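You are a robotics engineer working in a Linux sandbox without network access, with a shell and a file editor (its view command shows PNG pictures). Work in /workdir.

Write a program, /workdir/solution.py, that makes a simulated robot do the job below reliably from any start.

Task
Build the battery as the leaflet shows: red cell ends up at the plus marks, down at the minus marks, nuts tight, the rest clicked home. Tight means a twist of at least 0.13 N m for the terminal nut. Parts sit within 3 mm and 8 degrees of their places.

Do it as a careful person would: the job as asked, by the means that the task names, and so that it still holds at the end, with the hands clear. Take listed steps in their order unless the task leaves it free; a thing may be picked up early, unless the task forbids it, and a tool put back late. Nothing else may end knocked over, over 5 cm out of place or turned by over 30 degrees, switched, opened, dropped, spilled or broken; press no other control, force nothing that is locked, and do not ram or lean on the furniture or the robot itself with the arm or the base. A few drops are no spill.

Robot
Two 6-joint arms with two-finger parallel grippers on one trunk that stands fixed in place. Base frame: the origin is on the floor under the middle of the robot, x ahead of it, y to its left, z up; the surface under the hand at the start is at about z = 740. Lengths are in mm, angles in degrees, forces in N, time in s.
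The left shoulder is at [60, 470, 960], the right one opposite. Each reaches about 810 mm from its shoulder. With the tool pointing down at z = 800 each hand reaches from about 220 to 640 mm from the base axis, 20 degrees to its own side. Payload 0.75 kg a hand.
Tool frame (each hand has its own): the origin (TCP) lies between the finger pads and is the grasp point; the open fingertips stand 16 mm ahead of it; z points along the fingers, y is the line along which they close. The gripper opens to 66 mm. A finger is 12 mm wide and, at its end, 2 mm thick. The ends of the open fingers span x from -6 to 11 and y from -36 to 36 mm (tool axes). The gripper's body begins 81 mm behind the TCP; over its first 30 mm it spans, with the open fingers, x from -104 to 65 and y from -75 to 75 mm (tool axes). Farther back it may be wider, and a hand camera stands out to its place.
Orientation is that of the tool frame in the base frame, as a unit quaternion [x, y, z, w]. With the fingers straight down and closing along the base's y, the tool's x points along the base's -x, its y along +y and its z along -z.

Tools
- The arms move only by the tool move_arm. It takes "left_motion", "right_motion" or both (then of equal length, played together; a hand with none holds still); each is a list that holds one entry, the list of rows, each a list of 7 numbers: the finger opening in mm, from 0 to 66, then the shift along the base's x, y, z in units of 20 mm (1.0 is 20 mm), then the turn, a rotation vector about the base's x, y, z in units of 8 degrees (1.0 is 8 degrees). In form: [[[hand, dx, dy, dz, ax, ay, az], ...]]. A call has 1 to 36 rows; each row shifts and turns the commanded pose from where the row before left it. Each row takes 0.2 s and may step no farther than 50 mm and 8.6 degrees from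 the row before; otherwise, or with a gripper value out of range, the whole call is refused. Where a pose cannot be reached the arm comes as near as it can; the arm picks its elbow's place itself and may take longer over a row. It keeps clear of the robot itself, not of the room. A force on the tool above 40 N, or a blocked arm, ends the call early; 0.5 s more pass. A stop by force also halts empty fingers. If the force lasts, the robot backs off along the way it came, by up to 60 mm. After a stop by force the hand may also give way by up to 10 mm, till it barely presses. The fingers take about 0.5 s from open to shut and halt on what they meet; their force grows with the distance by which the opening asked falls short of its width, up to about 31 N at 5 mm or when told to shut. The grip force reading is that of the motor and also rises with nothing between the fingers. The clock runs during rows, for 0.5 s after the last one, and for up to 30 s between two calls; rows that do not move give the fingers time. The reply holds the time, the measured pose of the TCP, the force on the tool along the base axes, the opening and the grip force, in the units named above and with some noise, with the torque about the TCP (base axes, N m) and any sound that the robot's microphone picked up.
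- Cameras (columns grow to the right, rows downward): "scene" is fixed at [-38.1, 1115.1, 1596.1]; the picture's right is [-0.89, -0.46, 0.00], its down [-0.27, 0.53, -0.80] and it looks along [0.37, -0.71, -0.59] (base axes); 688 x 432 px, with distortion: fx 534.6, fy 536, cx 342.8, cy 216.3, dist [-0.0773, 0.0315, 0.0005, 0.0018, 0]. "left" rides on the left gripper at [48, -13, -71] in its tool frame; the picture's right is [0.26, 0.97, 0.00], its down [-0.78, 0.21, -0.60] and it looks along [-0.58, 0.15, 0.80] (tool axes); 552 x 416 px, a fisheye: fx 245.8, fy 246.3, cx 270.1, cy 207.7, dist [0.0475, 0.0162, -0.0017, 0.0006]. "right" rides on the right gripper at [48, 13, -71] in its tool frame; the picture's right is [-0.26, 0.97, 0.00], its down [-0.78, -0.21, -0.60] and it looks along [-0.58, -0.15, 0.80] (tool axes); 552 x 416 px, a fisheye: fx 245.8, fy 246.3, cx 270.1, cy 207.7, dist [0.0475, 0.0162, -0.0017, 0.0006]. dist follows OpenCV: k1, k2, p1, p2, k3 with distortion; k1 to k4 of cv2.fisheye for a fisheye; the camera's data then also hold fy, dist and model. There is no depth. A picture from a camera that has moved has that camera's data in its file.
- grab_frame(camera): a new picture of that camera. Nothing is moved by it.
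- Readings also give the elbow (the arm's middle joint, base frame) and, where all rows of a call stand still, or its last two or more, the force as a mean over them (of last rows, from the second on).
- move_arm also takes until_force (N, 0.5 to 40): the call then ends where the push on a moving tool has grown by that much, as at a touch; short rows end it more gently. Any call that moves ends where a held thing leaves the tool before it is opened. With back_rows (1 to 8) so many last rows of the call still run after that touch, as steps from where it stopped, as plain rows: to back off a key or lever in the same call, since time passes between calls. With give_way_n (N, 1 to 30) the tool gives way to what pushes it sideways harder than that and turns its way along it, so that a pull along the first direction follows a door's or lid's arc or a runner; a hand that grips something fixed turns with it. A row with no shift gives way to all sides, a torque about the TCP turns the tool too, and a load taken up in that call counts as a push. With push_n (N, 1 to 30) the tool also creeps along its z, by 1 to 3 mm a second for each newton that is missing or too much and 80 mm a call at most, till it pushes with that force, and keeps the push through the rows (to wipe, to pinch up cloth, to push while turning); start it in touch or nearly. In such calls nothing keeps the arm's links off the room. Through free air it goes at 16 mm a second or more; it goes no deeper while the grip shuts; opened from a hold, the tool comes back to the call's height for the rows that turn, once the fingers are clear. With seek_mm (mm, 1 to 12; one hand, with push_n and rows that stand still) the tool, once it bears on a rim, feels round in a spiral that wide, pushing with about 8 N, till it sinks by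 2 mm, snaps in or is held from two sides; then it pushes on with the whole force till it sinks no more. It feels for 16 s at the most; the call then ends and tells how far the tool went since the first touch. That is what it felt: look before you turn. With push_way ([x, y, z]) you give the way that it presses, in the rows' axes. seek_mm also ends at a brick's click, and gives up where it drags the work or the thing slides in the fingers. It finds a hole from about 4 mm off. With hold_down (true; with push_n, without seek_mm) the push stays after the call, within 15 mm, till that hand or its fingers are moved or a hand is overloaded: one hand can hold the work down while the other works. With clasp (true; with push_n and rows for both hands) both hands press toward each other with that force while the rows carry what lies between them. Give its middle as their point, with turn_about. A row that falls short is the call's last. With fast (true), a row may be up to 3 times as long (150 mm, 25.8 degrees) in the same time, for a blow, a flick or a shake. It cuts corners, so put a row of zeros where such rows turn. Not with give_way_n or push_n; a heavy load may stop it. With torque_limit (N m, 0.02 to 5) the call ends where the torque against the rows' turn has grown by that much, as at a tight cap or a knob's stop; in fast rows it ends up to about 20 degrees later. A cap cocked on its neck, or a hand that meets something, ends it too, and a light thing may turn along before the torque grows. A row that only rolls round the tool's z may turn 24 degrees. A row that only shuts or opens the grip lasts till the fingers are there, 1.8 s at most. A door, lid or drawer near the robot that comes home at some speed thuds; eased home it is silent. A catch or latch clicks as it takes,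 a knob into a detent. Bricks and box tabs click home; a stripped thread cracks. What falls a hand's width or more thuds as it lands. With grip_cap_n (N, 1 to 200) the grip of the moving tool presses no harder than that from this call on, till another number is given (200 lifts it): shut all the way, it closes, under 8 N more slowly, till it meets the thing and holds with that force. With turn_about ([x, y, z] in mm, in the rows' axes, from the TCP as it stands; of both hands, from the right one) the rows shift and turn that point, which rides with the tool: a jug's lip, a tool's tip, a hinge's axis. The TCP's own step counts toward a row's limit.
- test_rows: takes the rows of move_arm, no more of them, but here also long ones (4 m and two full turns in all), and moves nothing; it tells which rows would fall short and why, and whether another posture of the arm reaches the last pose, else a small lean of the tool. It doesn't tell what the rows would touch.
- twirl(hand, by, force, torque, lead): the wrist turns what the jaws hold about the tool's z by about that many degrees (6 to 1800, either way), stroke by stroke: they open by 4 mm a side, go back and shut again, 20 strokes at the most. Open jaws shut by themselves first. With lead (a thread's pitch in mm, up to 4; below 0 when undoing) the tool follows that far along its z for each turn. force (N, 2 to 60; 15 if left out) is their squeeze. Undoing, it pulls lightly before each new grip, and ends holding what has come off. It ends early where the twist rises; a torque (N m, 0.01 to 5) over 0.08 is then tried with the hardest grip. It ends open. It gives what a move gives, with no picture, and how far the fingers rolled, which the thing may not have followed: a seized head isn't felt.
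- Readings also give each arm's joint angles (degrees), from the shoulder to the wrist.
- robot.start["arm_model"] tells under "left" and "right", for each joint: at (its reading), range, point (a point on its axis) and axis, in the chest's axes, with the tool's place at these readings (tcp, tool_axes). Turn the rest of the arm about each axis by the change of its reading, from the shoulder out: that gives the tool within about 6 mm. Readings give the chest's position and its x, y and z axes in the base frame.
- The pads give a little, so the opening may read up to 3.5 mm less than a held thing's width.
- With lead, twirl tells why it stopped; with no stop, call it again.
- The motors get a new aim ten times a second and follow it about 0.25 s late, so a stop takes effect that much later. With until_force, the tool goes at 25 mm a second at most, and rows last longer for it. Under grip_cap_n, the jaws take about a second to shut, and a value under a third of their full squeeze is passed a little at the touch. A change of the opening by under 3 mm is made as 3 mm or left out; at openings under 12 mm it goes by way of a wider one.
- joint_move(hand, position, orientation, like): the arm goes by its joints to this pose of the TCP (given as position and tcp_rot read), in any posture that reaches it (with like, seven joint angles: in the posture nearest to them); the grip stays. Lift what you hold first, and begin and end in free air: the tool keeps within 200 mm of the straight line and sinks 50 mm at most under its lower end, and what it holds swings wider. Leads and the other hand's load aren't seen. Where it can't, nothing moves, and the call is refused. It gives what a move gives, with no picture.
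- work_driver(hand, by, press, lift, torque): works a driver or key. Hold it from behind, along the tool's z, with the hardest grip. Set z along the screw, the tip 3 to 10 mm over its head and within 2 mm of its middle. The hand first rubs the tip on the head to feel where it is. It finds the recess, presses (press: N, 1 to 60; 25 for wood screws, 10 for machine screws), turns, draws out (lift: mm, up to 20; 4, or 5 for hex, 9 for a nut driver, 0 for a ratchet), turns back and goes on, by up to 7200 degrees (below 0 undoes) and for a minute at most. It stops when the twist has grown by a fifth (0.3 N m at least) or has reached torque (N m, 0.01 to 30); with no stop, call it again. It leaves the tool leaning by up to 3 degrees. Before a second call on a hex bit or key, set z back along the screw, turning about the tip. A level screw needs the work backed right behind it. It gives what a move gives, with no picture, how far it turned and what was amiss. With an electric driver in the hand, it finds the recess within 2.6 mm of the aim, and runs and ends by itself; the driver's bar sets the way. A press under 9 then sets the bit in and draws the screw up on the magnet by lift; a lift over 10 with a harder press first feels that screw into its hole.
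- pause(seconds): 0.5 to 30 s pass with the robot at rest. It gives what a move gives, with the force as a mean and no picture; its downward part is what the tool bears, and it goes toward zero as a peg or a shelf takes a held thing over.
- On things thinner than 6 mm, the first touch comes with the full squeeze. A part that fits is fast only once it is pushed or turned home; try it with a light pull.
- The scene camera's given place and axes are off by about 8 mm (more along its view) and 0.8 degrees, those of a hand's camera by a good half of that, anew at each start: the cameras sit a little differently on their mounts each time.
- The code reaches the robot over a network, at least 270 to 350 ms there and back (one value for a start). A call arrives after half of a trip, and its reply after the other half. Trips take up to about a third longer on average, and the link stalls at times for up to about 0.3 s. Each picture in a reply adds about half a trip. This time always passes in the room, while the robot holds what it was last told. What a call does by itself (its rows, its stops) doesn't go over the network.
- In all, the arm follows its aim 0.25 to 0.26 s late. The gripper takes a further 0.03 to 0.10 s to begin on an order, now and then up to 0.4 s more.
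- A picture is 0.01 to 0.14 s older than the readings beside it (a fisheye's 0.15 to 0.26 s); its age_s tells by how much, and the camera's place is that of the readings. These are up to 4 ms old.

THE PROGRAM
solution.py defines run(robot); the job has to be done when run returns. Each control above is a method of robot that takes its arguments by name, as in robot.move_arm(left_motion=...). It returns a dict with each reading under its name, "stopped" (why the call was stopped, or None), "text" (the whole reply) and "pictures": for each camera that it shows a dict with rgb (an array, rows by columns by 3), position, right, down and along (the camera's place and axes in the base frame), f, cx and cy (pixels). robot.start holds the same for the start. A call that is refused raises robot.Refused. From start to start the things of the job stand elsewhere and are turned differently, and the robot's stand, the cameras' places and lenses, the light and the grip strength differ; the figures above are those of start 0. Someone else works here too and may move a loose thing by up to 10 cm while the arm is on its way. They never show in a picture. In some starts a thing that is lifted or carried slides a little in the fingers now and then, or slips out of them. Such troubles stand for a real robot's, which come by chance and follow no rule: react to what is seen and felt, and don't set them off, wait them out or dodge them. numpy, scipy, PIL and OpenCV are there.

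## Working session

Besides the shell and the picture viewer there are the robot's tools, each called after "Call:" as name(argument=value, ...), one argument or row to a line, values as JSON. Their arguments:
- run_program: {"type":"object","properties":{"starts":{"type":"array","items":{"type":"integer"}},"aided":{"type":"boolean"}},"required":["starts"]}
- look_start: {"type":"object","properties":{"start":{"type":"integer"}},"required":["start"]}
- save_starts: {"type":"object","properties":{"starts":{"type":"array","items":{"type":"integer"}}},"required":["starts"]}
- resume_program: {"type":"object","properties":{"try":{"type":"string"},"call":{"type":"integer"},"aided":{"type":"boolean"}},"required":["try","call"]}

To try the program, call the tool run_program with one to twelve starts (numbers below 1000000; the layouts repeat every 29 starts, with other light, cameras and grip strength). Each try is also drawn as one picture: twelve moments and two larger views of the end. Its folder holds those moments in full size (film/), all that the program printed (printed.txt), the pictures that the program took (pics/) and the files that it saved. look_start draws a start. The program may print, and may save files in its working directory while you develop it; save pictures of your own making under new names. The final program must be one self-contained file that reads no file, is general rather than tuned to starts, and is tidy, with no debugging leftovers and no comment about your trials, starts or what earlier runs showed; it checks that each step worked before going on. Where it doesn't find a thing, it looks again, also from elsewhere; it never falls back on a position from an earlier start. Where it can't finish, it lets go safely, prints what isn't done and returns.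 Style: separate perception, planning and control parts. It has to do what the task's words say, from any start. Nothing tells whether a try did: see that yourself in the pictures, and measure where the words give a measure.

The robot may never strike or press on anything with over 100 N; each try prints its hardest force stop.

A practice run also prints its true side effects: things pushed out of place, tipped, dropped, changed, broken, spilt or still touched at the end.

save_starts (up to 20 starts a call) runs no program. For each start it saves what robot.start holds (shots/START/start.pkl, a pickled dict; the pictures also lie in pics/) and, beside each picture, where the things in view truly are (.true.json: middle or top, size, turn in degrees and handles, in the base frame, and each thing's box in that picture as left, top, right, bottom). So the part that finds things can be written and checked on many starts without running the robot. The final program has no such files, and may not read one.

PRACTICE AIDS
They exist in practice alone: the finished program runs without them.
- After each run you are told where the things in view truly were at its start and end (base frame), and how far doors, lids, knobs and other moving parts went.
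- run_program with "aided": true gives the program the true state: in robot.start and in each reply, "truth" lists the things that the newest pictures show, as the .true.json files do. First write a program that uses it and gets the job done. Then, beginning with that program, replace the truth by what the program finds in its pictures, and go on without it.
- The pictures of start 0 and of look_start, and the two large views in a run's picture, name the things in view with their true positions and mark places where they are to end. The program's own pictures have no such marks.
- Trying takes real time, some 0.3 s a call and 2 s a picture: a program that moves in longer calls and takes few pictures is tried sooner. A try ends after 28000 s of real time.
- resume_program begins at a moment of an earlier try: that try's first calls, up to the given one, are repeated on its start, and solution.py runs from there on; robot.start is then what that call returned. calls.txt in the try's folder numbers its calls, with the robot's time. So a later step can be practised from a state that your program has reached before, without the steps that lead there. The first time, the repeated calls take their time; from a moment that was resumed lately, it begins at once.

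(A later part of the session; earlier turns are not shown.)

```bash
cd /workdir && cat src/40* src/45* src/48* src/55*
```

```text
# ======================================================================================
# PERCEPTION 4: the motors' offsets, found from sightings of the housing
# ======================================================================================

OFFSET_SPREAD = np.array([0.7, 0.7, 0.7, 2.5, 2.5, 2.5])
MODEL_SPREAD = np.array([0.8, 0.8, 0.8, 0.4, 0.4, 0.3])


class Calibration:
    """Kalman filter for both arms' joint offsets and for the housing's x, y and heading on the table."""

    def __init__(self):
        self.state = np.zeros(15)
        self.covariance = np.diag(np.r_[OFFSET_SPREAD, OFFSET_SPREAD, 0, 0, 0]**2)

    @staticmethod
    def part(side):
        return slice(0, 6) if side == "left" else slice(6, 12)

    def offsets(self, side):
        return self.state[self.part(side)].copy()

    def doubt(self, side):
        """Rough variances of the hand's place and turn."""
        variances = self.covariance.diagonal()[self.part(side)]
        return np.array([60 * variances[1:3].sum(), variances[3:5].mean()])

    @property
    def housing(self):
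        return flat_pose([*self.state[12:14], TABLE], self.state[14])

    def put_housing(self, frame, spread=100.0):
        self.state[12:] = [*frame[:2, 3], heading(frame[:3, 0])]
        self.covariance[12:], self.covariance[:, 12:] = 0, 0
        self.loosen(spread)

    def loosen(self, spread):
        self.covariance[12:, 12:] += np.eye(3) * spread**2

    def update(self, side, motors, seen, covariance):
        """Takes in the housing's pose in the tool frame, seen at these motor readings."""
        def miss(state):
            frame = inverse(flat_pose([*state[12:14], TABLE], state[14]))
            frame = frame @ forward(side, motors + state[self.part(side)]) @ seen
            return np.r_[frame[:3, 3], turn_vector(frame[:3, :3])]

        noise, state = 3 * covariance + np.diag(MODEL_SPREAD**2), self.state
        for _ in range(3):
            now = miss(state)
            slopes = np.column_stack([(miss(state + 0.01 * axis) - now) / 0.01 for axis in np.eye(15)])
            gain = self.covariance @ slopes.T @ np.linalg.inv(slopes @ self.covariance @ slopes.T + noise)
            state = self.state - gain @ (now + slopes @ (self.state - state))
        self.state, self.covariance = state, self.covariance - gain @ slopes @ self.covariance


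# ======================================================================================
# PERCEPTION 5: what lies where on the table, and where there is room
# ======================================================================================

TABLE_X, TABLE_Y = (185.0, 800.0), (-640.0, 680.0)
TALLEST = 105
# Nothing of a colour stands higher than this above the table
COLOUR_HEIGHTS = {"teal": 76, "red": 76, "green": 46, "yellow": 38, "blue": 33, "orange": 26, "white": 16, "mat": 0}
Blob = collections.namedtuple("Blob", "colour pixel size on_mat whole")


class Glance:
    """What is kept of a picture: its coloured blobs and, for each pixel, how high the thing there can be."""

    def __init__(self, view, known=()):
        masks = {colour: (likeness(view.hsv, colour) > 0.5).astype(np.uint8) for colour in [*COLOUR_HEIGHTS, "slate"]}
        heights = np.full(view.rgb.shape[:2], TALLEST, np.uint8)
        for colour, height in COLOUR_HEIGHTS.items():
            heights[masks[colour] > 0] = height
        self.heights = cv2.dilate(cv2.medianBlur(heights, 5), np.ones((3, 3), np.uint8))
        hidden = cv2.morphologyEx((view.hsv[2] < 0.24).astype(np.uint8), cv2.MORPH_OPEN, np.ones((13, 13), np.uint8))
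        self.blobs = [blob for colour, mask in masks.items() if colour not in ("white", "mat")
                      for blob in self.find_blobs(colour, mask, masks["mat"], hidden)]
        if self.blobs and known:
            floor = view.on_level([blob.pixel for blob in self.blobs], TABLE)
            behind = np.any([solid.hides(view.eye[:3, 3], floor, 4) for solid in known], 0)
            self.blobs = list(itertools.compress(self.blobs, ~behind))
        self.view = view.without_picture()

    @staticmethod
    def find_blobs(colour, mask, mat, hidden):
        if colour == "slate":
            mask = cv2.morphologyEx(mask, cv2.MORPH_OPEN, np.ones((2, 2), np.uint8))
        joined = cv2.morphologyEx(mask, cv2.MORPH_CLOSE, np.ones((5, 5) if colour == "slate" else (3, 3), np.uint8))
        count, labels, stats, middles = cv2.connectedComponentsWithStats(joined)
        for label in range(1, count):
            x, y, w, h, size = stats[label]
            if size >= 14:
                window = np.s_[max(y - 6, 0):y + h + 6, max(x - 6, 0):x + w + 6]
                blob = (labels[window] == label).astype(np.uint8)
                rim = cv2.dilate(blob, np.ones((11, 11), np.uint8)) > blob
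                cut = min(x, y) < 2 or x + w > mask.shape[1] - 2 or y + h > mask.shape[0] - 2
                yield Blob(colour, middles[label], size, mat[window][rim].mean() > 0.1,
                           not cut and hidden[window][rim].mean() < 0.06)

    def shows_free(self, points):
        pixels = self.view.project(points)
        columns, rows = np.clip(np.round(pixels).astype(int), 0, self.view.size - 1).T
        return self.view.inside(pixels) & (points[:, 2] - TABLE > self.heights[rows, columns])

    def spots(self, mark):
        """Each blob that suits a mark, with its place and the uncertainty of that."""
        for blob in self.blobs:
            if blob.colour == mark.colour:
                at = self.view.on_level([blob.pixel], TABLE + mark.height)[0]
                ray = at - self.view.eye[:3, 3]
                area = blob.size * (norm(ray) / self.view.focal[0])**2
                if (TABLE_X[0] < at[0] < TABLE_X[1] and TABLE_Y[0] < at[1] < TABLE_Y[1] and -ray[2] > 0.45 * norm(ray)
                        and mark.least * (1 if blob.whole else 0.4) < area < mark.most):
                    yield blob, at, (4 + 0.02 * norm(ray)**2 / -ray[2] + 0.1 * math.sqrt(area)) * (2 - blob.whole)


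class Table:
    """All glances at the table so far."""

    def __init__(self):
        self.glances = []

    def free(self, points):
        """Which points some picture shows to be in free air."""
        free = points[:, 2] - TABLE > TALLEST
        for glance in reversed(self.glances):
            if free.all():
                break
            free[~free] = glance.shows_free(points[~free])
        return free

    def candidates(self, kind):
        """Places where such a part seems to lie, with how well the pictures agree on each, best first."""
        found = []
        for rank, mark in enumerate(kind.marks):
            spots = sorted(((spread, index, blob, at) for index, glance in enumerate(self.glances)
                            for blob, at, spread in glance.spots(mark)), key=lambda spot: spot[0])
            while spots:
                near = [norm(at - spots[0][3]) < spots[0][0] + spread for spread, _, _, at in spots]
                group = list(itertools.compress(spots, near))
                spots = [spot for spot, taken in zip(spots, near) if not taken]
                at = np.average([spot[3] for spot in group], 0, [spot[0]**-2 for spot in group])
                seen = {spot[1] for spot in group}
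                against = [index for index, glance in enumerate(self.glances)
                           if index not in seen and glance.shows_free(at[None] - mark.height * 0.4 * EZ)[0]]
                votes = min(len(seen), 3) + any(spot[2].on_mat for spot in group) - 1.5 * rank
                found.append((votes - min(len(against), 3), at))
        return sorted(found, key=lambda candidate: -candidate[0])

    def forget(self, kind, at, radius):
        for glance, mark in itertools.product(self.glances, kind.marks):
            gone = [id(blob) for blob, place, spread in glance.spots(mark) if norm((place - at)[:2]) < radius + spread]
            glance.blobs = [blob for blob in glance.blobs if id(blob) not in gone]


# ======================================================================================
# PERCEPTION 6: exact poses of parts on the table, in the hand and in the housing
# ======================================================================================

VIEW_SPREAD = np.diag([1.5, 1.5, 1.5, 0.7, 0.7, 0.7])**2


def merit(fit):
    return fit.support + 0.001 * min(fit.found, 100)


def find_part(view, kind, spot, reach=16.0):
    """The best fit of a part around a spot of the table, however it rests."""
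    step = 2.0 + kind.radius / 60
    shifts = grid(step, reach * EX, reach * EY)
    fits = []
    for rest, _ in kind.rests:
        period = 1 if kind.is_round and abs(rest[2, 2]) > 0.5 else 360
        period = 180 if period == 360 and len(kind.twins) == 2 and abs(rest[2, 2]) > 0.5 else period
        frames = [flat_pose([*spot[:2], TABLE + lift], yaw) @ rest for lift in ((0, 12) if kind.tilts else (0,))
                  for yaw in np.arange(0, period, min(12, 350 / kind.radius))]
        starts = [scan(view, kind.shape, frames, shifts)[1]]
        if kind.tilts:
            middle = carry(starts[0], kind.middle)
            frames = [turned_about(starts[0], turn(bearing(way) * tilt), middle)
                      for way in range(0, 360, 45) for tilt in (10, 20)]
            starts.append(scan(view, kind.shape, frames, grid(2, 4 * EX, 4 * EY, 4 * EZ))[1])
        for start in starts:
            tilt = 10 if kind.tilts else 2.5
            spread = spread_about(start, carry(start, kind.middle), (10, 10, 8), (tilt, tilt, 10))
            fits.append(fit_pose([(view, kind.shape)], start, spread, reaches=(8, 5, 3, 2)))
    return max(fits, key=merit)


def refit(view, kind, fit):
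    """Takes one more view of a part that is thought to lie still."""
    start = scan(view, kind.shape, [fit.pose], grid(1.5, 6 * EX, 6 * EY))[1]
    return fit_pose([(view, kind.shape)], start, fit.covariance + VIEW_SPREAD, fit.pose)


def levelled(kind, fit):
    """The pose set straight if the part seems to rest on a level surface, and on the table if near that."""
    frame, middle = fit.pose, carry(fit.pose, kind.middle)
    up = max((sign * axis for axis in frame[:3, :3].T for sign in (-1, 1)), key=lambda axis: axis[2])
    if kind.is_round and abs(frame[2, 2]) < 0.1:
        return turned_about(frame, turn_onto(frame[:3, 2], frame[:3, 2] * [1, 1, 0]), middle)
    return turned_about(frame, turn_onto(up, EZ), middle) if angle_between(up, EZ) < 5 else frame


def fit_in_hand(view, tool, load):
    """The pose of a held part in the tool's frame. Between the pads it can only slide and swing."""
    shape, expect = load.kind.shape, tool @ load.pose
    spread = spread_about(load.pose, TIP, (1.5, 0.3, 1.5), (1.0, 2.0, 0.8))
    fit = fit_pose([(view, shape)], expect, spread)
    if not fit.good(0.75):
        frames = [tool @ turned_about(load.pose, turn(EY * swing), TIP) for swing in range(-30, 31, 6)]
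        start = scan(view, shape, frames, grid(1.5, 10 * tool[:3, 0], 10 * tool[:3, 2]))[1]
        slid = fit_pose([(view, shape)], start, spread_about(load.pose, TIP, (5, 0.4, 5), (2, 15, 1.5)), expect)
        fit = slid if merit(slid) > merit(fit) + 0.12 else fit
    fit.pose = inverse(tool) @ fit.pose
    return fit


class Scene:
    """What is known: the table, the motors' offsets, the housing's pose and the parts in it."""

    def __init__(self):
        self.table, self.calibration = Table(), Calibration()
        self.fitted, self.laid = [], []

    @property
    def housing(self):
        return self.calibration.housing

    def bodies(self):
        return [(HOUSING, pose())] + [(seat.kind, seat.pose) for seat in self.fitted]

    def assembly_solids(self):
        return [solid for kind, frame in self.bodies() for solid in placed(kind.solids, self.housing @ frame)]

    def laid_solids(self):
        return [solid for kind, frame in self.laid for solid in placed(kind.solids, frame)]

    def assembly_shape(self, eye, also=()):
        bodies = self.bodies() + list(also)
        solids = [placed(kind.solids, frame) for kind, frame in bodies]
        edges = Edges()
        for index, (kind, frame) in enumerate(bodies):
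            others = itertools.chain(*solids[:index], *solids[index + 1:])
            edges += kind.shape(carry(inverse(frame), eye)).moved(frame).unhidden(eye, others, 0.7)
        return edges

    def fit_housing(self, view, reach=0.0, swing=0.0, others=()):
        """Fits the housing with the parts in it, within so many mm and degrees of where it was."""
        start = self.housing
        if reach:
            frames = [start @ flat_pose((0, 0, 0), yaw) for yaw in np.arange(-swing, swing + 1, 4)]
            start = scan(view, self.assembly_shape, frames, grid(2.5, reach * EX, reach * EY), others)[1]
        shift, spin = np.sqrt(self.calibration.doubt(view.side)) + [2.0, 0.7]
        spread = [shift + 3, shift + 3, shift, spin, spin, spin + 3]
        return fit_pose([(view, self.assembly_shape)], start, spread, reaches=(8, 5, 3, 2), others=others)

    def fit_in_seat(self, view, seat, housing):
        """Fits a part in its seat or on its way into it."""
        frame = housing @ seat.pose
        others = [solid.moved(housing @ at) for kind, at in self.bodies() for solid in kind.solids]
        start = scan(view, seat.kind.shape, [frame], np.outer(np.arange(0, seat.travel + 2, 1.5), EZ), others)[1]
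        fits = [fit_pose([(view, seat.kind.shape)], at, [0.5, 0.5, 4, 1.5, 1.5, 1], others=others) for at in (frame, start)]
        return fits[1] if merit(fits[1]) > merit(fits[0]) + 0.1 else fits[0]


# ======================================================================================
# PLANNING 2: where to build, and where to put a part down
# ======================================================================================

PLAN_STEP = 5.0
PLAN_ORIGIN = np.array([150.0, -600.0])
PLAN_SIZE = (100, 241)


class FloorPlan:
    """A map of the table with the distance from each place to what is not known to be free."""

    def __init__(self, room, ignore=(), avoid=()):
        cells = np.indices(PLAN_SIZE).reshape(2, -1).T * PLAN_STEP + PLAN_ORIGIN
        points = np.column_stack([cells, np.full(len(cells), TABLE + 3)])
        free = room.table.free(points) | (distance_to(room.own, points) < 12)
        for at, radius in ignore:
            free |= np.linalg.norm(cells - at[:2], axis=1) < radius
        free &= (distance_to(room.solids + list(avoid), points) > 0) & (cells[:, 0] > TABLE_X[0])
        free = cv2.morphologyEx(free.reshape(PLAN_SIZE).astype(np.uint8), cv2.MORPH_CLOSE, np.ones((2, 2), np.uint8))
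        self.cells = cells
        self.distances = cv2.distanceTransform(np.pad(free, 1), cv2.DIST_L2, 5)[1:-1, 1:-1] * PLAN_STEP

    def clearance(self, points):
        index = np.clip(np.round((points[..., :2] - PLAN_ORIGIN) / PLAN_STEP).astype(int), 0, np.array(PLAN_SIZE) - 1)
        return self.distances[index[..., 0], index[..., 1]]


def footprint(frame, margin):
    return Solid.box((-91 - margin, 91 + margin), (-27.5 - margin, 27.5 + margin), (-5, TALLEST)).moved(frame)


def reach_cost(frame, sides):
    """How hard the seats are to reach with the housing at a pose; sides tells which arm brings each kind."""
    leaning = FUSE_SEAT.pose @ tips_at(12 * EZ, turn(EY * 45) @ DOWN)
    cost = min(min(1.5 * strain(side, shifted(frame @ leaning, -12 * EX)) + 2 * (side != sides.get(FUSE, side))
                   for side in SIDES), 30)
    for seat in SEATS:
        at = carry(frame, seat.pose[:3, 3])
        distances = {side: norm((at - SHOULDER[side])[:2]) for side in SIDES}
        distance = max(distances.values()) if seat.kind not in sides else distances[sides[seat.kind]]
        cost += 0.01 * max(distance - 500, 0) + 0.06 * max(distance - 555, 0) + 0.2 * max(TRUNK_FRONT + 62 - at[0], 0)
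    return cost


def building_sites(plan, loose, sides):
    """Poses for the housing within reach of both arms, best first, with the loose parts that lie in the way."""
    sites = []
    for yaw in range(-110, 111, 10):
        outline = outline_of(HOUSING, flat_pose((0, 0, 0), yaw))
        for x, y in itertools.product(range(270, 400, 10), range(-80, 81, 10)):
            clearance = plan.clearance(outline + [x, y]).min()
            if clearance < 10:
                continue
            frame = flat_pose((x, y, TABLE), yaw)
            gaps = [np.linalg.norm(outline + [x, y] - at[:2], axis=1).min() - kind.radius * 0.7 for kind, at in loose]
            in_way = [part for part, room in zip(loose, gaps) if room < 25]
            cost = (reach_cost(frame, sides) + 0.06 * max(35 - clearance, 0) + 3 * len(in_way)
                    + 0.03 * sum(50 - room for room in gaps if 25 <= room < 50))
            sites.append((cost, frame, in_way))
    return sorted(sites, key=lambda site: site[0])


def plan_put_down(side, kind, hold, room, plan, next_holds=()):
    """A stance for setting a held part on a free spot, so that it can be taken again with one of next_holds."""
    rests = rests_for(kind, hold)
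    if not rests:
        return NO_STANCE
    rest = min(rests, key=lambda option: option[1] + (option[0] @ hold.tool)[2, 2])[0]

    def onward(frame):
        tools = [(end, twin @ end.hold.tool) for end in next_holds for twin in twins_at(kind, frame)[::1 + 2 * kind.is_round]]
        return min([end.cost + strain(end.side, tool) for end, tool in tools if from_above(tool)] + [20])

    sides = [side] + [end.side for end in next_holds[:1]]
    distances = np.max([np.linalg.norm(plan.cells - SHOULDER[who][:2], axis=1) for who in sides], 0)
    spare = plan.distances.ravel() - kind.radius
    costs = (0.01 * np.abs(distances - 420) + 0.1 * np.maximum(distances - 560, 0) + 0.1 * np.maximum(35 - spare, 0)
             + 0.1 * np.maximum(300 - plan.cells[:, 0], 0) + np.where(spare < 5, math.inf, 0))
    options = []
    for _ in range(5):
        spot, cost = plan.cells[costs.argmin()], costs.min()
        for frame in (flat_pose([*spot, TABLE], yaw) @ rest for yaw in range(0, 360, 20)):
            stance = best_stance(side, hold, [frame], room, (10,))
            if stance.side:
                options.append(stance._replace(cost=stance.cost + cost + onward(frame)))
        costs[np.linalg.norm(plan.cells - spot, axis=1) < 40] = math.inf
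    return cheapest(options)
```

```bash
cd /workdir && cat src/50* src/60*
```

```text
# ======================================================================================
# PLANNING 1: holds, stances and routes of the hands
# ======================================================================================

SAFE_HEIGHT = TALLEST + 12
TRUNK_FRONT, TRUNK_TOP, LEAFLET_FOOT = 192.0, 852.0, 710.0
MEETING_POINT = np.array([370.0, 0.0, 975.0])
PASS_COST, PUT_DOWN_COST = 5.0, 10.0
JOINT_MARGIN = np.array([4, 2.5, 4, 4, 4, 4])
OTHER = {"left": "right", "right": "left"}

Hold = collections.namedtuple("Hold", "tool width cost")
Stance = collections.namedtuple("Stance", "cost side hold tool opening")
Passing = collections.namedtuple("Passing", "cost frame hold")
Pull = collections.namedtuple("Pull", "cost side tool way")
NO_STANCE = Stance(math.inf, None, None, None, None)


def cheapest(options, default=NO_STANCE):
    return min(options, key=lambda option: option.cost, default=default)


def tips_at(point, rot):
    return pose(point - rot @ TIP, rot)


@functools.cache
def holds_of(kind):
    """The tool's poses in a part's frame from which it can take the part."""
    holds = []
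    for pinch in kind.pinches:
        for lean, roll in itertools.product(pinch.leans, (0, 180) if len(kind.twins) == 1 else (0,)):
            rot = turn(pinch.axis * lean) @ turn_onto(EY, pinch.axis) @ DOWN @ turn(EZ * roll)
            tool = tips_at(pinch.point + rot[:, 2] * (4 - 2.5 * abs(math.sin(math.radians(2 * lean)))), rot)
            body = [solid.distance(carry(inverse(tool), kind.corners)).min() for solid in HAND_BODY]
            if min(body) > 6:
                holds.append(Hold(tool, pinch.width, pinch.cost))
    return holds


def strain(side, tool):
    """How awkward a pose is for an arm; infinite if it cannot take the pose and lift from it."""
    span = max(norm(wrist_of(side, tool) + lift * EZ) for lift in (0, 35))
    if span > LONGEST_SPAN - 3:
        return math.inf
    x, _, z = carry(tool, hand_points(50)).T
    if ((x < TRUNK_FRONT) & (z < TRUNK_TOP)).any():
        return math.inf
    q = joints_for(side, tool)
    if not within_limits(q, JOINT_MARGIN) or q[4] < 12 or span < 200:
        return math.inf
    return (0.05 * max(span - 540, 0) + 0.02 * max(300 - span, 0) + 0.1 * max(30 - q[4], 0)
            + 0.02 * max(abs(q[3]) - 60, 0) + 0.004 * abs(q[5])
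            + 0.15 * max((x - 0.25 * (z - TABLE)).max() - LEAFLET_FOOT, 0))


class Room:
    """Tells how crowded the hand would be: by known solids, and by what the pictures do not show to be free.

    own holds the solids of the part that the hand is after, failed the poses in which it had no luck.
    """

    def __init__(self, table, solids, own=(), failed=()):
        self.table, self.solids, self.own, self.failed = table, list(solids), list(own), list(failed)

    def blocked(self, points):
        unknown = np.flatnonzero(points[:, 2] < TABLE + TALLEST)
        unknown = unknown[distance_to(self.solids + self.own, points[unknown]) > 3]
        blocked = np.zeros(len(points), bool)
        blocked[unknown] = ~self.table.free(points[unknown] + 2 * EZ)
        return blocked

    def crowding(self, tools, opening):
        hand = hand_points(round(opening))
        points = np.concatenate([carry(tool, hand) for tool in tools])
        clearance = np.minimum(distance_to(self.solids, points), points[:, 2] - TABLE + 2).reshape(len(tools), -1)
        clearance = (clearance - 0.06 * (TIP[2] - hand[:, 2])).min(1)
        cost = np.where(clearance < 0, math.inf, 0.7 * np.maximum(3 - clearance, 0))
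        possible = np.repeat(clearance >= 0, len(hand))
        blocked = np.zeros(len(points))
        blocked[possible] = self.blocked(points[possible])
        for failed in self.failed:
            cost += [3 * all(norm(off) < 25 for off in gap(failed, tool)) for tool in tools]
        return cost + 0.8 * blocked.reshape(len(tools), -1).sum(1)


def from_above(tool):
    return tool[2, 2] < -0.45 and abs(tool[2, 1]) < 0.45


def best_stance(side, hold, frames, room, spares, cant=0):
    """The best way for an arm to have a hold on a part at one of these poses, its fingers open by a spare.

    With a cant the hand also leans sideways, and the part squares itself as the fingers shut.
    """
    tools = [turned_about(hold.tool, turn(hold.tool[:3, 0] * cant), carry(hold.tool, 10 * EZ))] * len(frames)
    tools = list(filter(from_above, map(np.matmul, frames, tools)))
    costs = np.array([strain(side, tool) + 0.04 * angle_between(tool[:3, 2], -EZ) + hold.cost for tool in tools])
    tools, costs = list(itertools.compress(tools, costs < math.inf)), costs[costs < math.inf]
    options = []
    for rank, spare in enumerate(spares if tools else ()):
        opening = min(hold.width + spare, OPEN)
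        totals = costs + room.crowding(tools, opening) + rank + 0.2 * abs(cant)
        options.append(Stance(totals.min(), side, hold, tools[totals.argmin()], opening))
    return cheapest(options)


def twins_at(kind, frame):
    return [frame @ twin for twin in kind.twins]


def outline_of(kind, frame):
    """Points all over what a part covers of the table."""
    low, high = kind.corners.min(0), kind.corners.max(0)
    spans = [np.linspace(a, b, 2 + int(b - a) // 12) for a, b in zip(low, high)]
    points = carry(frame, list(itertools.product(*spans)))
    return np.unique(np.round(points[:, :2]), axis=0)


def hands_clash(first, second):
    """Whether two hands with these holds on one part come too near each other, open or shut."""
    for (one, other), spare in itertools.product(((first, second), (second, first)), (0, 12)):
        points = carry(inverse(other.tool) @ one.tool, hand_points(round(one.width + spare)))
        if (distance_to(finger_solids(other.width), points).min() < 1.5 or distance_to(HAND_BODY, points).min() < 15):
            return True
    return False


def best_meeting(side, kind, hold, other_hold):
    """The best pose in the air at which the other hand can take a part over, and its hold."""
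    options = []
    for twin in kind.twins[::3] if kind.is_round else kind.twins:
        second = other_hold._replace(tool=twin @ other_hold.tool)
        ways = hold.tool[:3, 2], second.tool[:3, 2]
        if angle_between(*ways) < 115 or hands_clash(hold, second):
            continue
        middle = (hold.tool[:3, 3] + second.tool[:3, 3]) / 2
        for roll in range(0, 360, 30):
            rot = turn(EY * roll) @ turn_onto(ways[0] - ways[1], -SIGN[side] * EY)
            frame = pose(MEETING_POINT - rot @ middle, rot)
            cost = 0.02 * (180 - angle_between(*ways))
            for who, tool in ((side, frame @ hold.tool), (OTHER[side], frame @ second.tool)):
                cost += strain(who, tool) + 3 * max(tool[2, 2], 0) + 0.02 * kind.radius * abs(tool[2, 0])
            options.append(Passing(cost, frame, second))
    return cheapest(options, Passing(math.inf, None, None))


class Ways:
    """The ways on to a seat from a hold: straight there, or through the other hand."""

    def __init__(self, seat, housing, room):
        self.seat, self.room = seat, room
        self.frames = twins_at(seat.kind, shifted(housing @ seat.pose, seat.release * EZ))
        self.ends = {side: sorted((self.direct(side, hold) for hold in holds_of(seat.kind)), key=lambda end: end.cost)
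                     for side in SIDES}

    def direct(self, side, hold):
        lean = angle_between((self.frames[0] @ hold.tool)[:3, 2], -EZ)
        if lean > self.seat.most_lean:
            return NO_STANCE
        stance = best_stance(side, hold, self.frames, self.room, (6,))
        return stance._replace(cost=stance.cost + 0.04 * lean)

    def next_holds(self, side):
        """The arms and holds with which the part should be taken again after this arm has put it down."""
        ends = [end for ends in self.ends.values() for end in ends if end.cost < math.inf]
        usable = [end for end in ends if put_down_cost(self.seat.kind, end.hold, -0.6) < math.inf]
        return sorted(usable, key=lambda end: end.cost - 0.5 * (end.side == side))[:6]

    def passing(self, side, hold):
        options = []
        for end in self.ends[OTHER[side]][:3]:
            if end.cost < math.inf:
                meeting = best_meeting(side, self.seat.kind, hold, end.hold)
                options.append(meeting._replace(cost=meeting.cost + end.cost + PASS_COST))
        return cheapest(options, Passing(math.inf, None, None))

    def cost(self, side, hold):
        direct = self.direct(side, hold).cost
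        if direct < PASS_COST:
            return direct
        return min(direct, self.passing(side, hold).cost, PUT_DOWN_COST + put_down_cost(self.seat.kind, hold))


def rests_for(kind, hold, steep=-0.69):
    """The rests, with their costs, in which a hand with this hold can have a part on the table."""
    rests = [(rest @ twin, cost) for rest, cost in kind.rests for twin in kind.twins]
    return [(rest, cost) for rest, cost in rests if (rest @ hold.tool)[2, 2] < steep and abs((rest @ hold.tool)[2, 1]) < 0.1]


def put_down_cost(kind, hold, steep=-0.69):
    return min((cost for _, cost in rests_for(kind, hold, steep)), default=math.inf)


def plan_pick(kind, frame, room, onward):
    """The best stance for taking a part; onward(side, hold) is the cost of what follows."""
    stances = [best_stance(side, hold, twins_at(kind, frame), room, (14, 9), cant) for side in SIDES
               for hold in holds_of(kind) for cant in ((0, -5, 5, -10, 10) if kind.is_long else (0,))]
    best, onward_costs = NO_STANCE, {}
    for stance in sorted(stances, key=lambda stance: stance.cost):
        if stance.cost < best.cost:
            key = stance.side, id(stance.hold)
            if key not in onward_costs:
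                onward_costs[key] = onward(stance.side, stance.hold)
            best = cheapest([best, stance._replace(cost=stance.cost + onward_costs[key])])
    return best


def plan_touch(point, room, sides=SIDES):
    """The best stance for the shut fingertips at a point, from above."""
    frames = [flat_pose(point, yaw) for yaw in range(0, 360, 15)]
    holds = [Hold(tips_at(0 * EZ, turn(EY * lean) @ DOWN), 0, 0.05 * abs(lean)) for lean in range(-45, 46, 15)]
    return cheapest(best_stance(side, hold, frames, room, (0,)) for side in sides for hold in holds)


def plan_pull(kind, frame, room):
    """Where shut fingertips can press on a long part that is out of reach, and which way they slide it."""
    top = kind.solids[0].corners[:, 2].max()
    stance = cheapest(plan_touch(carry(frame, [x, y, top + 4]), room) for x in (-40, -14, 14, 40) for y in (-12.85, 12.85))
    if not stance.side:
        return stance
    side, outline, options = stance.side, np.insert(outline_of(kind, frame), 2, TABLE + 2, 1), []
    for angle, length in itertools.product(range(-60, 61, 20), (40, 60, 80, 100)):
        way = length * bearing(heading(SHOULDER[side] - frame[:3, 3]) + angle)
        tools = [twin @ hold.tool for twin in twins_at(kind, shifted(frame, way)) for hold in holds_of(kind)]
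        far = norm((frame[:3, 3] + way - SHOULDER[side])[:2]) - 600
        cost = min([strain(side, tool) for tool in tools if tool[2, 2] < -0.75] + [5 + 0.05 * far])
        cost += sum(0.2 * room.blocked(outline + share * way).sum() for share in (0.4, 0.8, 1.2))
        cost += room.crowding([shifted(stance.tool, way)], 0)[0] + 0.02 * length
        options.append(Pull(cost, side, shifted(stance.tool, -4 * EZ), way))
    return cheapest(options)


def raised(side, tool, outline):
    """The pose lifted until the hand and its load clear everything on the table."""
    return within_reach(side, shifted(tool, max(TABLE + SAFE_HEIGHT - carry(tool, outline)[:, 2].min(), 0) * EZ))


def plan_route(side, q, target, outline):
    """Joint angles up to the safe height, across and straight down to a pose."""
    start, path = forward(side, q), [q]
    if raised(side, start, outline)[2, 3] > start[2, 3] + 3:
        path += straight_path(side, q, raised(side, start, outline), 25)
    above = raised(side, target, outline)
    for q in joint_path(side, path[-1], joints_for(side, above)):
        path.append(joints_for(side, raised(side, forward(side, q), outline), q))
    if above[2, 3] > target[2, 3] + 0.5:
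        path += straight_path(side, path[-1], target, 25)
    return path[1:]


def plan_view(side, mount, q, target, outline, before=(), distance=185.0):
    """A safe pose from which the hand's camera sees a point, unlike the camera's poses before."""
    options = []
    for lean, roll, slant in itertools.product((0, 15, 30, 45), range(0, 360, 45), (18, 28)):
        rot = turn(EZ * heading(target - SHOULDER[side])) @ turn(-EY * lean) @ DOWN @ turn(EZ * roll)
        ray = rot @ turn(-EY * slant) @ unit([0, 0.1 * SIGN[side], 1])
        if ray[2] > -0.5:
            continue
        tool = pose(target - ray * distance - rot @ mount[:3, 3], rot)
        back = max(TABLE + SAFE_HEIGHT - carry(tool, outline)[:, 2].min(), 0) / -ray[2]
        tool = shifted(tool, -ray * back)
        cost = (0.3 * strain(side, tool) + 0.02 * back + 0.05 * max(angle_between(ray, -EZ) - 22, 0) + 0.01 * lean
                + 0.004 * np.abs(joints_for(side, tool) - q).max() + 0.02 * slant)
        for eye in before:
            cost += 0.1 * max(35 - angle_between(ray, target - eye[:3, 3]), 0)
            cost += 0.03 * max(70 - norm(gap(eye, tool @ mount)[1]), 0)
        options.append(Stance(cost, side, None, tool, OPEN))
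    return cheapest(options)


# ======================================================================================
# CONTROL 1: the arms
# ======================================================================================

ROW_SHIFT, ROW_TURN, MOST_ROWS = 20.0, 8.0, 36
LIGHT_JOINTS = [0, 3, 4, 5]
JOINT_STIFFNESS = np.array([0.75, 4.6, 4.0, 1.4, 0.65, 0.18])  # N m a degree

Load = collections.namedtuple("Load", "kind pose width")


def give_of(side, q):
    """How far each joint's command lies from its reading at rest (sag), and the friction around that."""
    load = max(0.0, (norm(arm_frames(side, q)[1][3, :2] - SHOULDER[side][:2]) - 110) / 285)
    return np.array([0, -load, -0.38, 0, -0.1, 0]), np.array([0.24, 0.2 + 0.34 * load, 0.36, 0.12, 0.1, 0.16])


def strain_for(side, q, force, point):
    """How far each joint's command must lie beyond the joint for a point of the tool to exert a force."""
    tool, points, axes = arm_frames(side, q)
    return np.cross(axes, carry(tool, point) - points) @ force / 1000 / JOINT_STIFFNESS


class Trouble(Exception):
    """A step did not work."""


class Arm:
    """One arm. Poses given to it and taken from it are true ones: the motors' offsets are allowed for.

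    Each joint rests short of its command by its sag and, against the way it last went, by its friction.
    The commanded pose (aim) is adrift after a call that was stopped or that moved the hand by itself.
    """

    def __init__(self, rig, side):
        self.rig, self.side = rig, side
        self.mount, self.mat = nominal_mount(side), None
        self.offsets, self.bias, self.strain = np.zeros(6), np.zeros(6), np.zeros(6)
        self.opening, self.load, self.parked, self.adrift = OPEN, None, False, True
        self.read(rig.reply)
        self.aim = self.reading

    def read(self, reply):
        def value(name):
            return np.array(reply[f"{self.side}_{name}"], float)

        self.reading = pose(value("position"), Rotation.from_quat(value("tcp_rot")).as_matrix())
        flip = -SIGN[self.side]
        self.told = value("joint angles")
        told = self.told[[0, 1, 3, 4, 5, 6]] * [flip, 1, 1, flip, 1, flip]
        solved = joints_for(self.side, self.reading, told)
        self.motors = told if np.abs(solved - told).max() > 1.5 else solved
        self.width = float(value("grip_width"))
        self.force = value("mean force" if f"{self.side}_mean force" in reply else "force")
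        self.moment = value("moment")

    @property
    def joints(self):
        return self.motors + self.offsets

    @property
    def tool(self):
        return forward(self.side, self.joints)

    @property
    def outline(self):
        """Points of the hand and its load, in the tool's frame."""
        points = hand_points(round(self.width))
        return np.vstack([points, carry(self.load.pose, self.load.kind.corners)]) if self.load else points

    @property
    def hold(self):
        return Hold(inverse(self.load.pose), self.load.width + 1, 0)

    def load_solids(self):
        return placed(self.load.kind.solids, self.tool @ self.load.pose) if self.load else []

    def lead(self):
        """By how much each joint's command lies beyond its reading, less the sag and the strain."""
        commanded = joints_for(self.side, self.aim, self.motors)
        return commanded - self.motors - give_of(self.side, self.joints)[0] - self.bias - self.strain

    def commands(self, path, exact, strain):
        """Commanded poses that make the joints follow a path in spite of sag and friction.

        The motors ignore a very short last step, so an exact path ends with a swing of the
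        command that stays within the shoulder's friction.
        """
        last, aims = self.joints, []
        way = np.clip(self.lead() / give_of(self.side, last)[1], -1, 1)
        for q, extra in zip(path, np.linspace(self.strain, strain, len(path) + 1)[1:]):
            moving = np.abs(q - last) > 0.05
            way, last = np.where(moving, np.sign(q - last), way), np.where(moving, q, last)
            sag, friction = give_of(self.side, q)
            aims.append(q - self.offsets + sag + self.bias + way * friction + extra)
        if exact:
            aims.insert(-1, aims[-1] - np.eye(6)[1] * math.copysign(2 * friction[1], way[1]))
            aims.insert(-2, aims[-1])
        return [forward(self.side, q) for q in aims]

    def rows(self, poses, still):
        rows, last = [], self.aim
        for frame in poses:
            shift, spin = gap(last, frame)
            count = max(1, math.ceil(norm(shift) / 49), math.ceil(norm(spin) / 8.5))
            rows += [[self.opening, *(shift / count / ROW_SHIFT), *(spin / count / ROW_TURN)]] * count
            last = frame
        rows += [[self.opening] + [0] * 6] * still
        return [[float(x) for x in row] for row in rows]

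    def lose_aim(self):
        self.aim, self.strain, self.adrift = self.reading, np.zeros(6), True

    def send(self, poses, still=0, **options):
        """Plays the commanded poses; tells whether they all ran."""
        rows = self.rows(poses, still)
        calls = math.ceil(len(rows) / MOST_ROWS)
        for part in np.array_split(np.array(rows), calls):
            reply = self.rig.call("move_arm", **{f"{self.side}_motion": [part.tolist()]}, **options)
            if reply["stopped"] or "out of reach" in reply["text"]:
                self.lose_aim()
                return False
        self.aim = poses[-1] if poses else self.aim
        return True

    def follow(self, path, free=True, still=0, force=(0, 0, 0), point=TIP, **options):
        """Goes along a joint path, by its end exerting a force. In free air it learns from where it comes to rest."""
        strain = strain_for(self.side, path[-1], np.array(force, float), point)
        aims = self.commands(path, free, strain)
        self.strain, self.parked = strain, False
        done = self.send(aims, still, **options)
        if done and free and not self.adrift:
            lead, friction = self.lead(), give_of(self.side, self.joints)[1]
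            self.bias = np.clip(self.bias + lead - np.clip(lead, -friction, friction), -1, 1)
        return done

    def line_to(self, target, step=30.0):
        return straight_path(self.side, self.joints, target, step)

    def bear(self, force, point=TIP, rows=6):
        """Stays where it is and brings its downward push to so many newtons."""
        return self.follow([self.joints] * rows, False, 2, -force * EZ, point)

    def settle(self, target, within=0.7, point=TIP, way=-EZ, tries=3):
        """Goes straight to a pose in free air, and puts a point of the tool exactly on its line along way."""
        across = np.eye(3) - 0.8 * np.outer(way, way)
        for _ in range(tries):
            tool = self.tool
            off, spin = carry(target, point) - carry(tool, point), gap(tool, target)[1]
            if norm(across @ off) < within and norm(spin) < 0.3 + within:
                break
            if not self.follow(self.line_to(target, 20)):
                raise Trouble(f"the {self.side} hand was stopped")

    def grip(self, opening):
        self.opening = float(np.clip(opening, 0, OPEN))
        self.send([], 1)
        return self.width

    def look(self, blinds=True):
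        picture = self.rig.robot.grab_frame(camera=self.side)["pictures"][self.side]
        mat = mat_colour(picture["rgb"])
        if mat is not None:
            self.mat = mat if self.mat is None else 0.7 * self.mat + 0.3 * mat
        tool = self.tool
        return View(picture, tool @ self.mount, MAT_COLOUR if self.mat is None else self.mat,
                    placed(finger_solids(self.width), tool) if blinds else (), self.side, self.motors)

    def sync(self):
        """Makes the commanded pose a known one again; the hand must be in free air."""
        frame = within_reach(self.side, forward(self.side, self.motors + give_of(self.side, self.joints)[0]))
        self.rig.call("joint_move", hand=self.side, position=frame[:3, 3].tolist(),
                      orientation=Rotation.from_matrix(frame[:3, :3]).as_quat().tolist(), like=self.told.tolist())
        self.aim, self.adrift = frame, False

    def find_camera(self):
        shots = []
        for opening in (22, 45, OPEN):
            self.opening = opening
            self.send([], 3)
            shots.append((self.look(), self.width))
        mount = find_mount(self.side, shots)
        if mount is not None:
            self.mount = mount
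        return mount is not None


class Rig:
    """The robot with its two arms, its last reply and the number of clicks heard."""

    def __init__(self, robot):
        self.robot, self.reply, self.clicks = robot, robot.start, 0
        self.arms = {side: Arm(self, side) for side in SIDES}

    def call(self, name, **arguments):
        try:
            self.reply = getattr(self.robot, name)(**arguments)
        except self.robot.Refused as refusal:
            raise Trouble(f"the robot refused: {refusal}") from refusal
        self.clicks += bool(re.search(r"heard:.*(click|snap)", self.reply["text"]))
        for arm in self.arms.values():
            arm.read(self.reply)
        return self.reply
```

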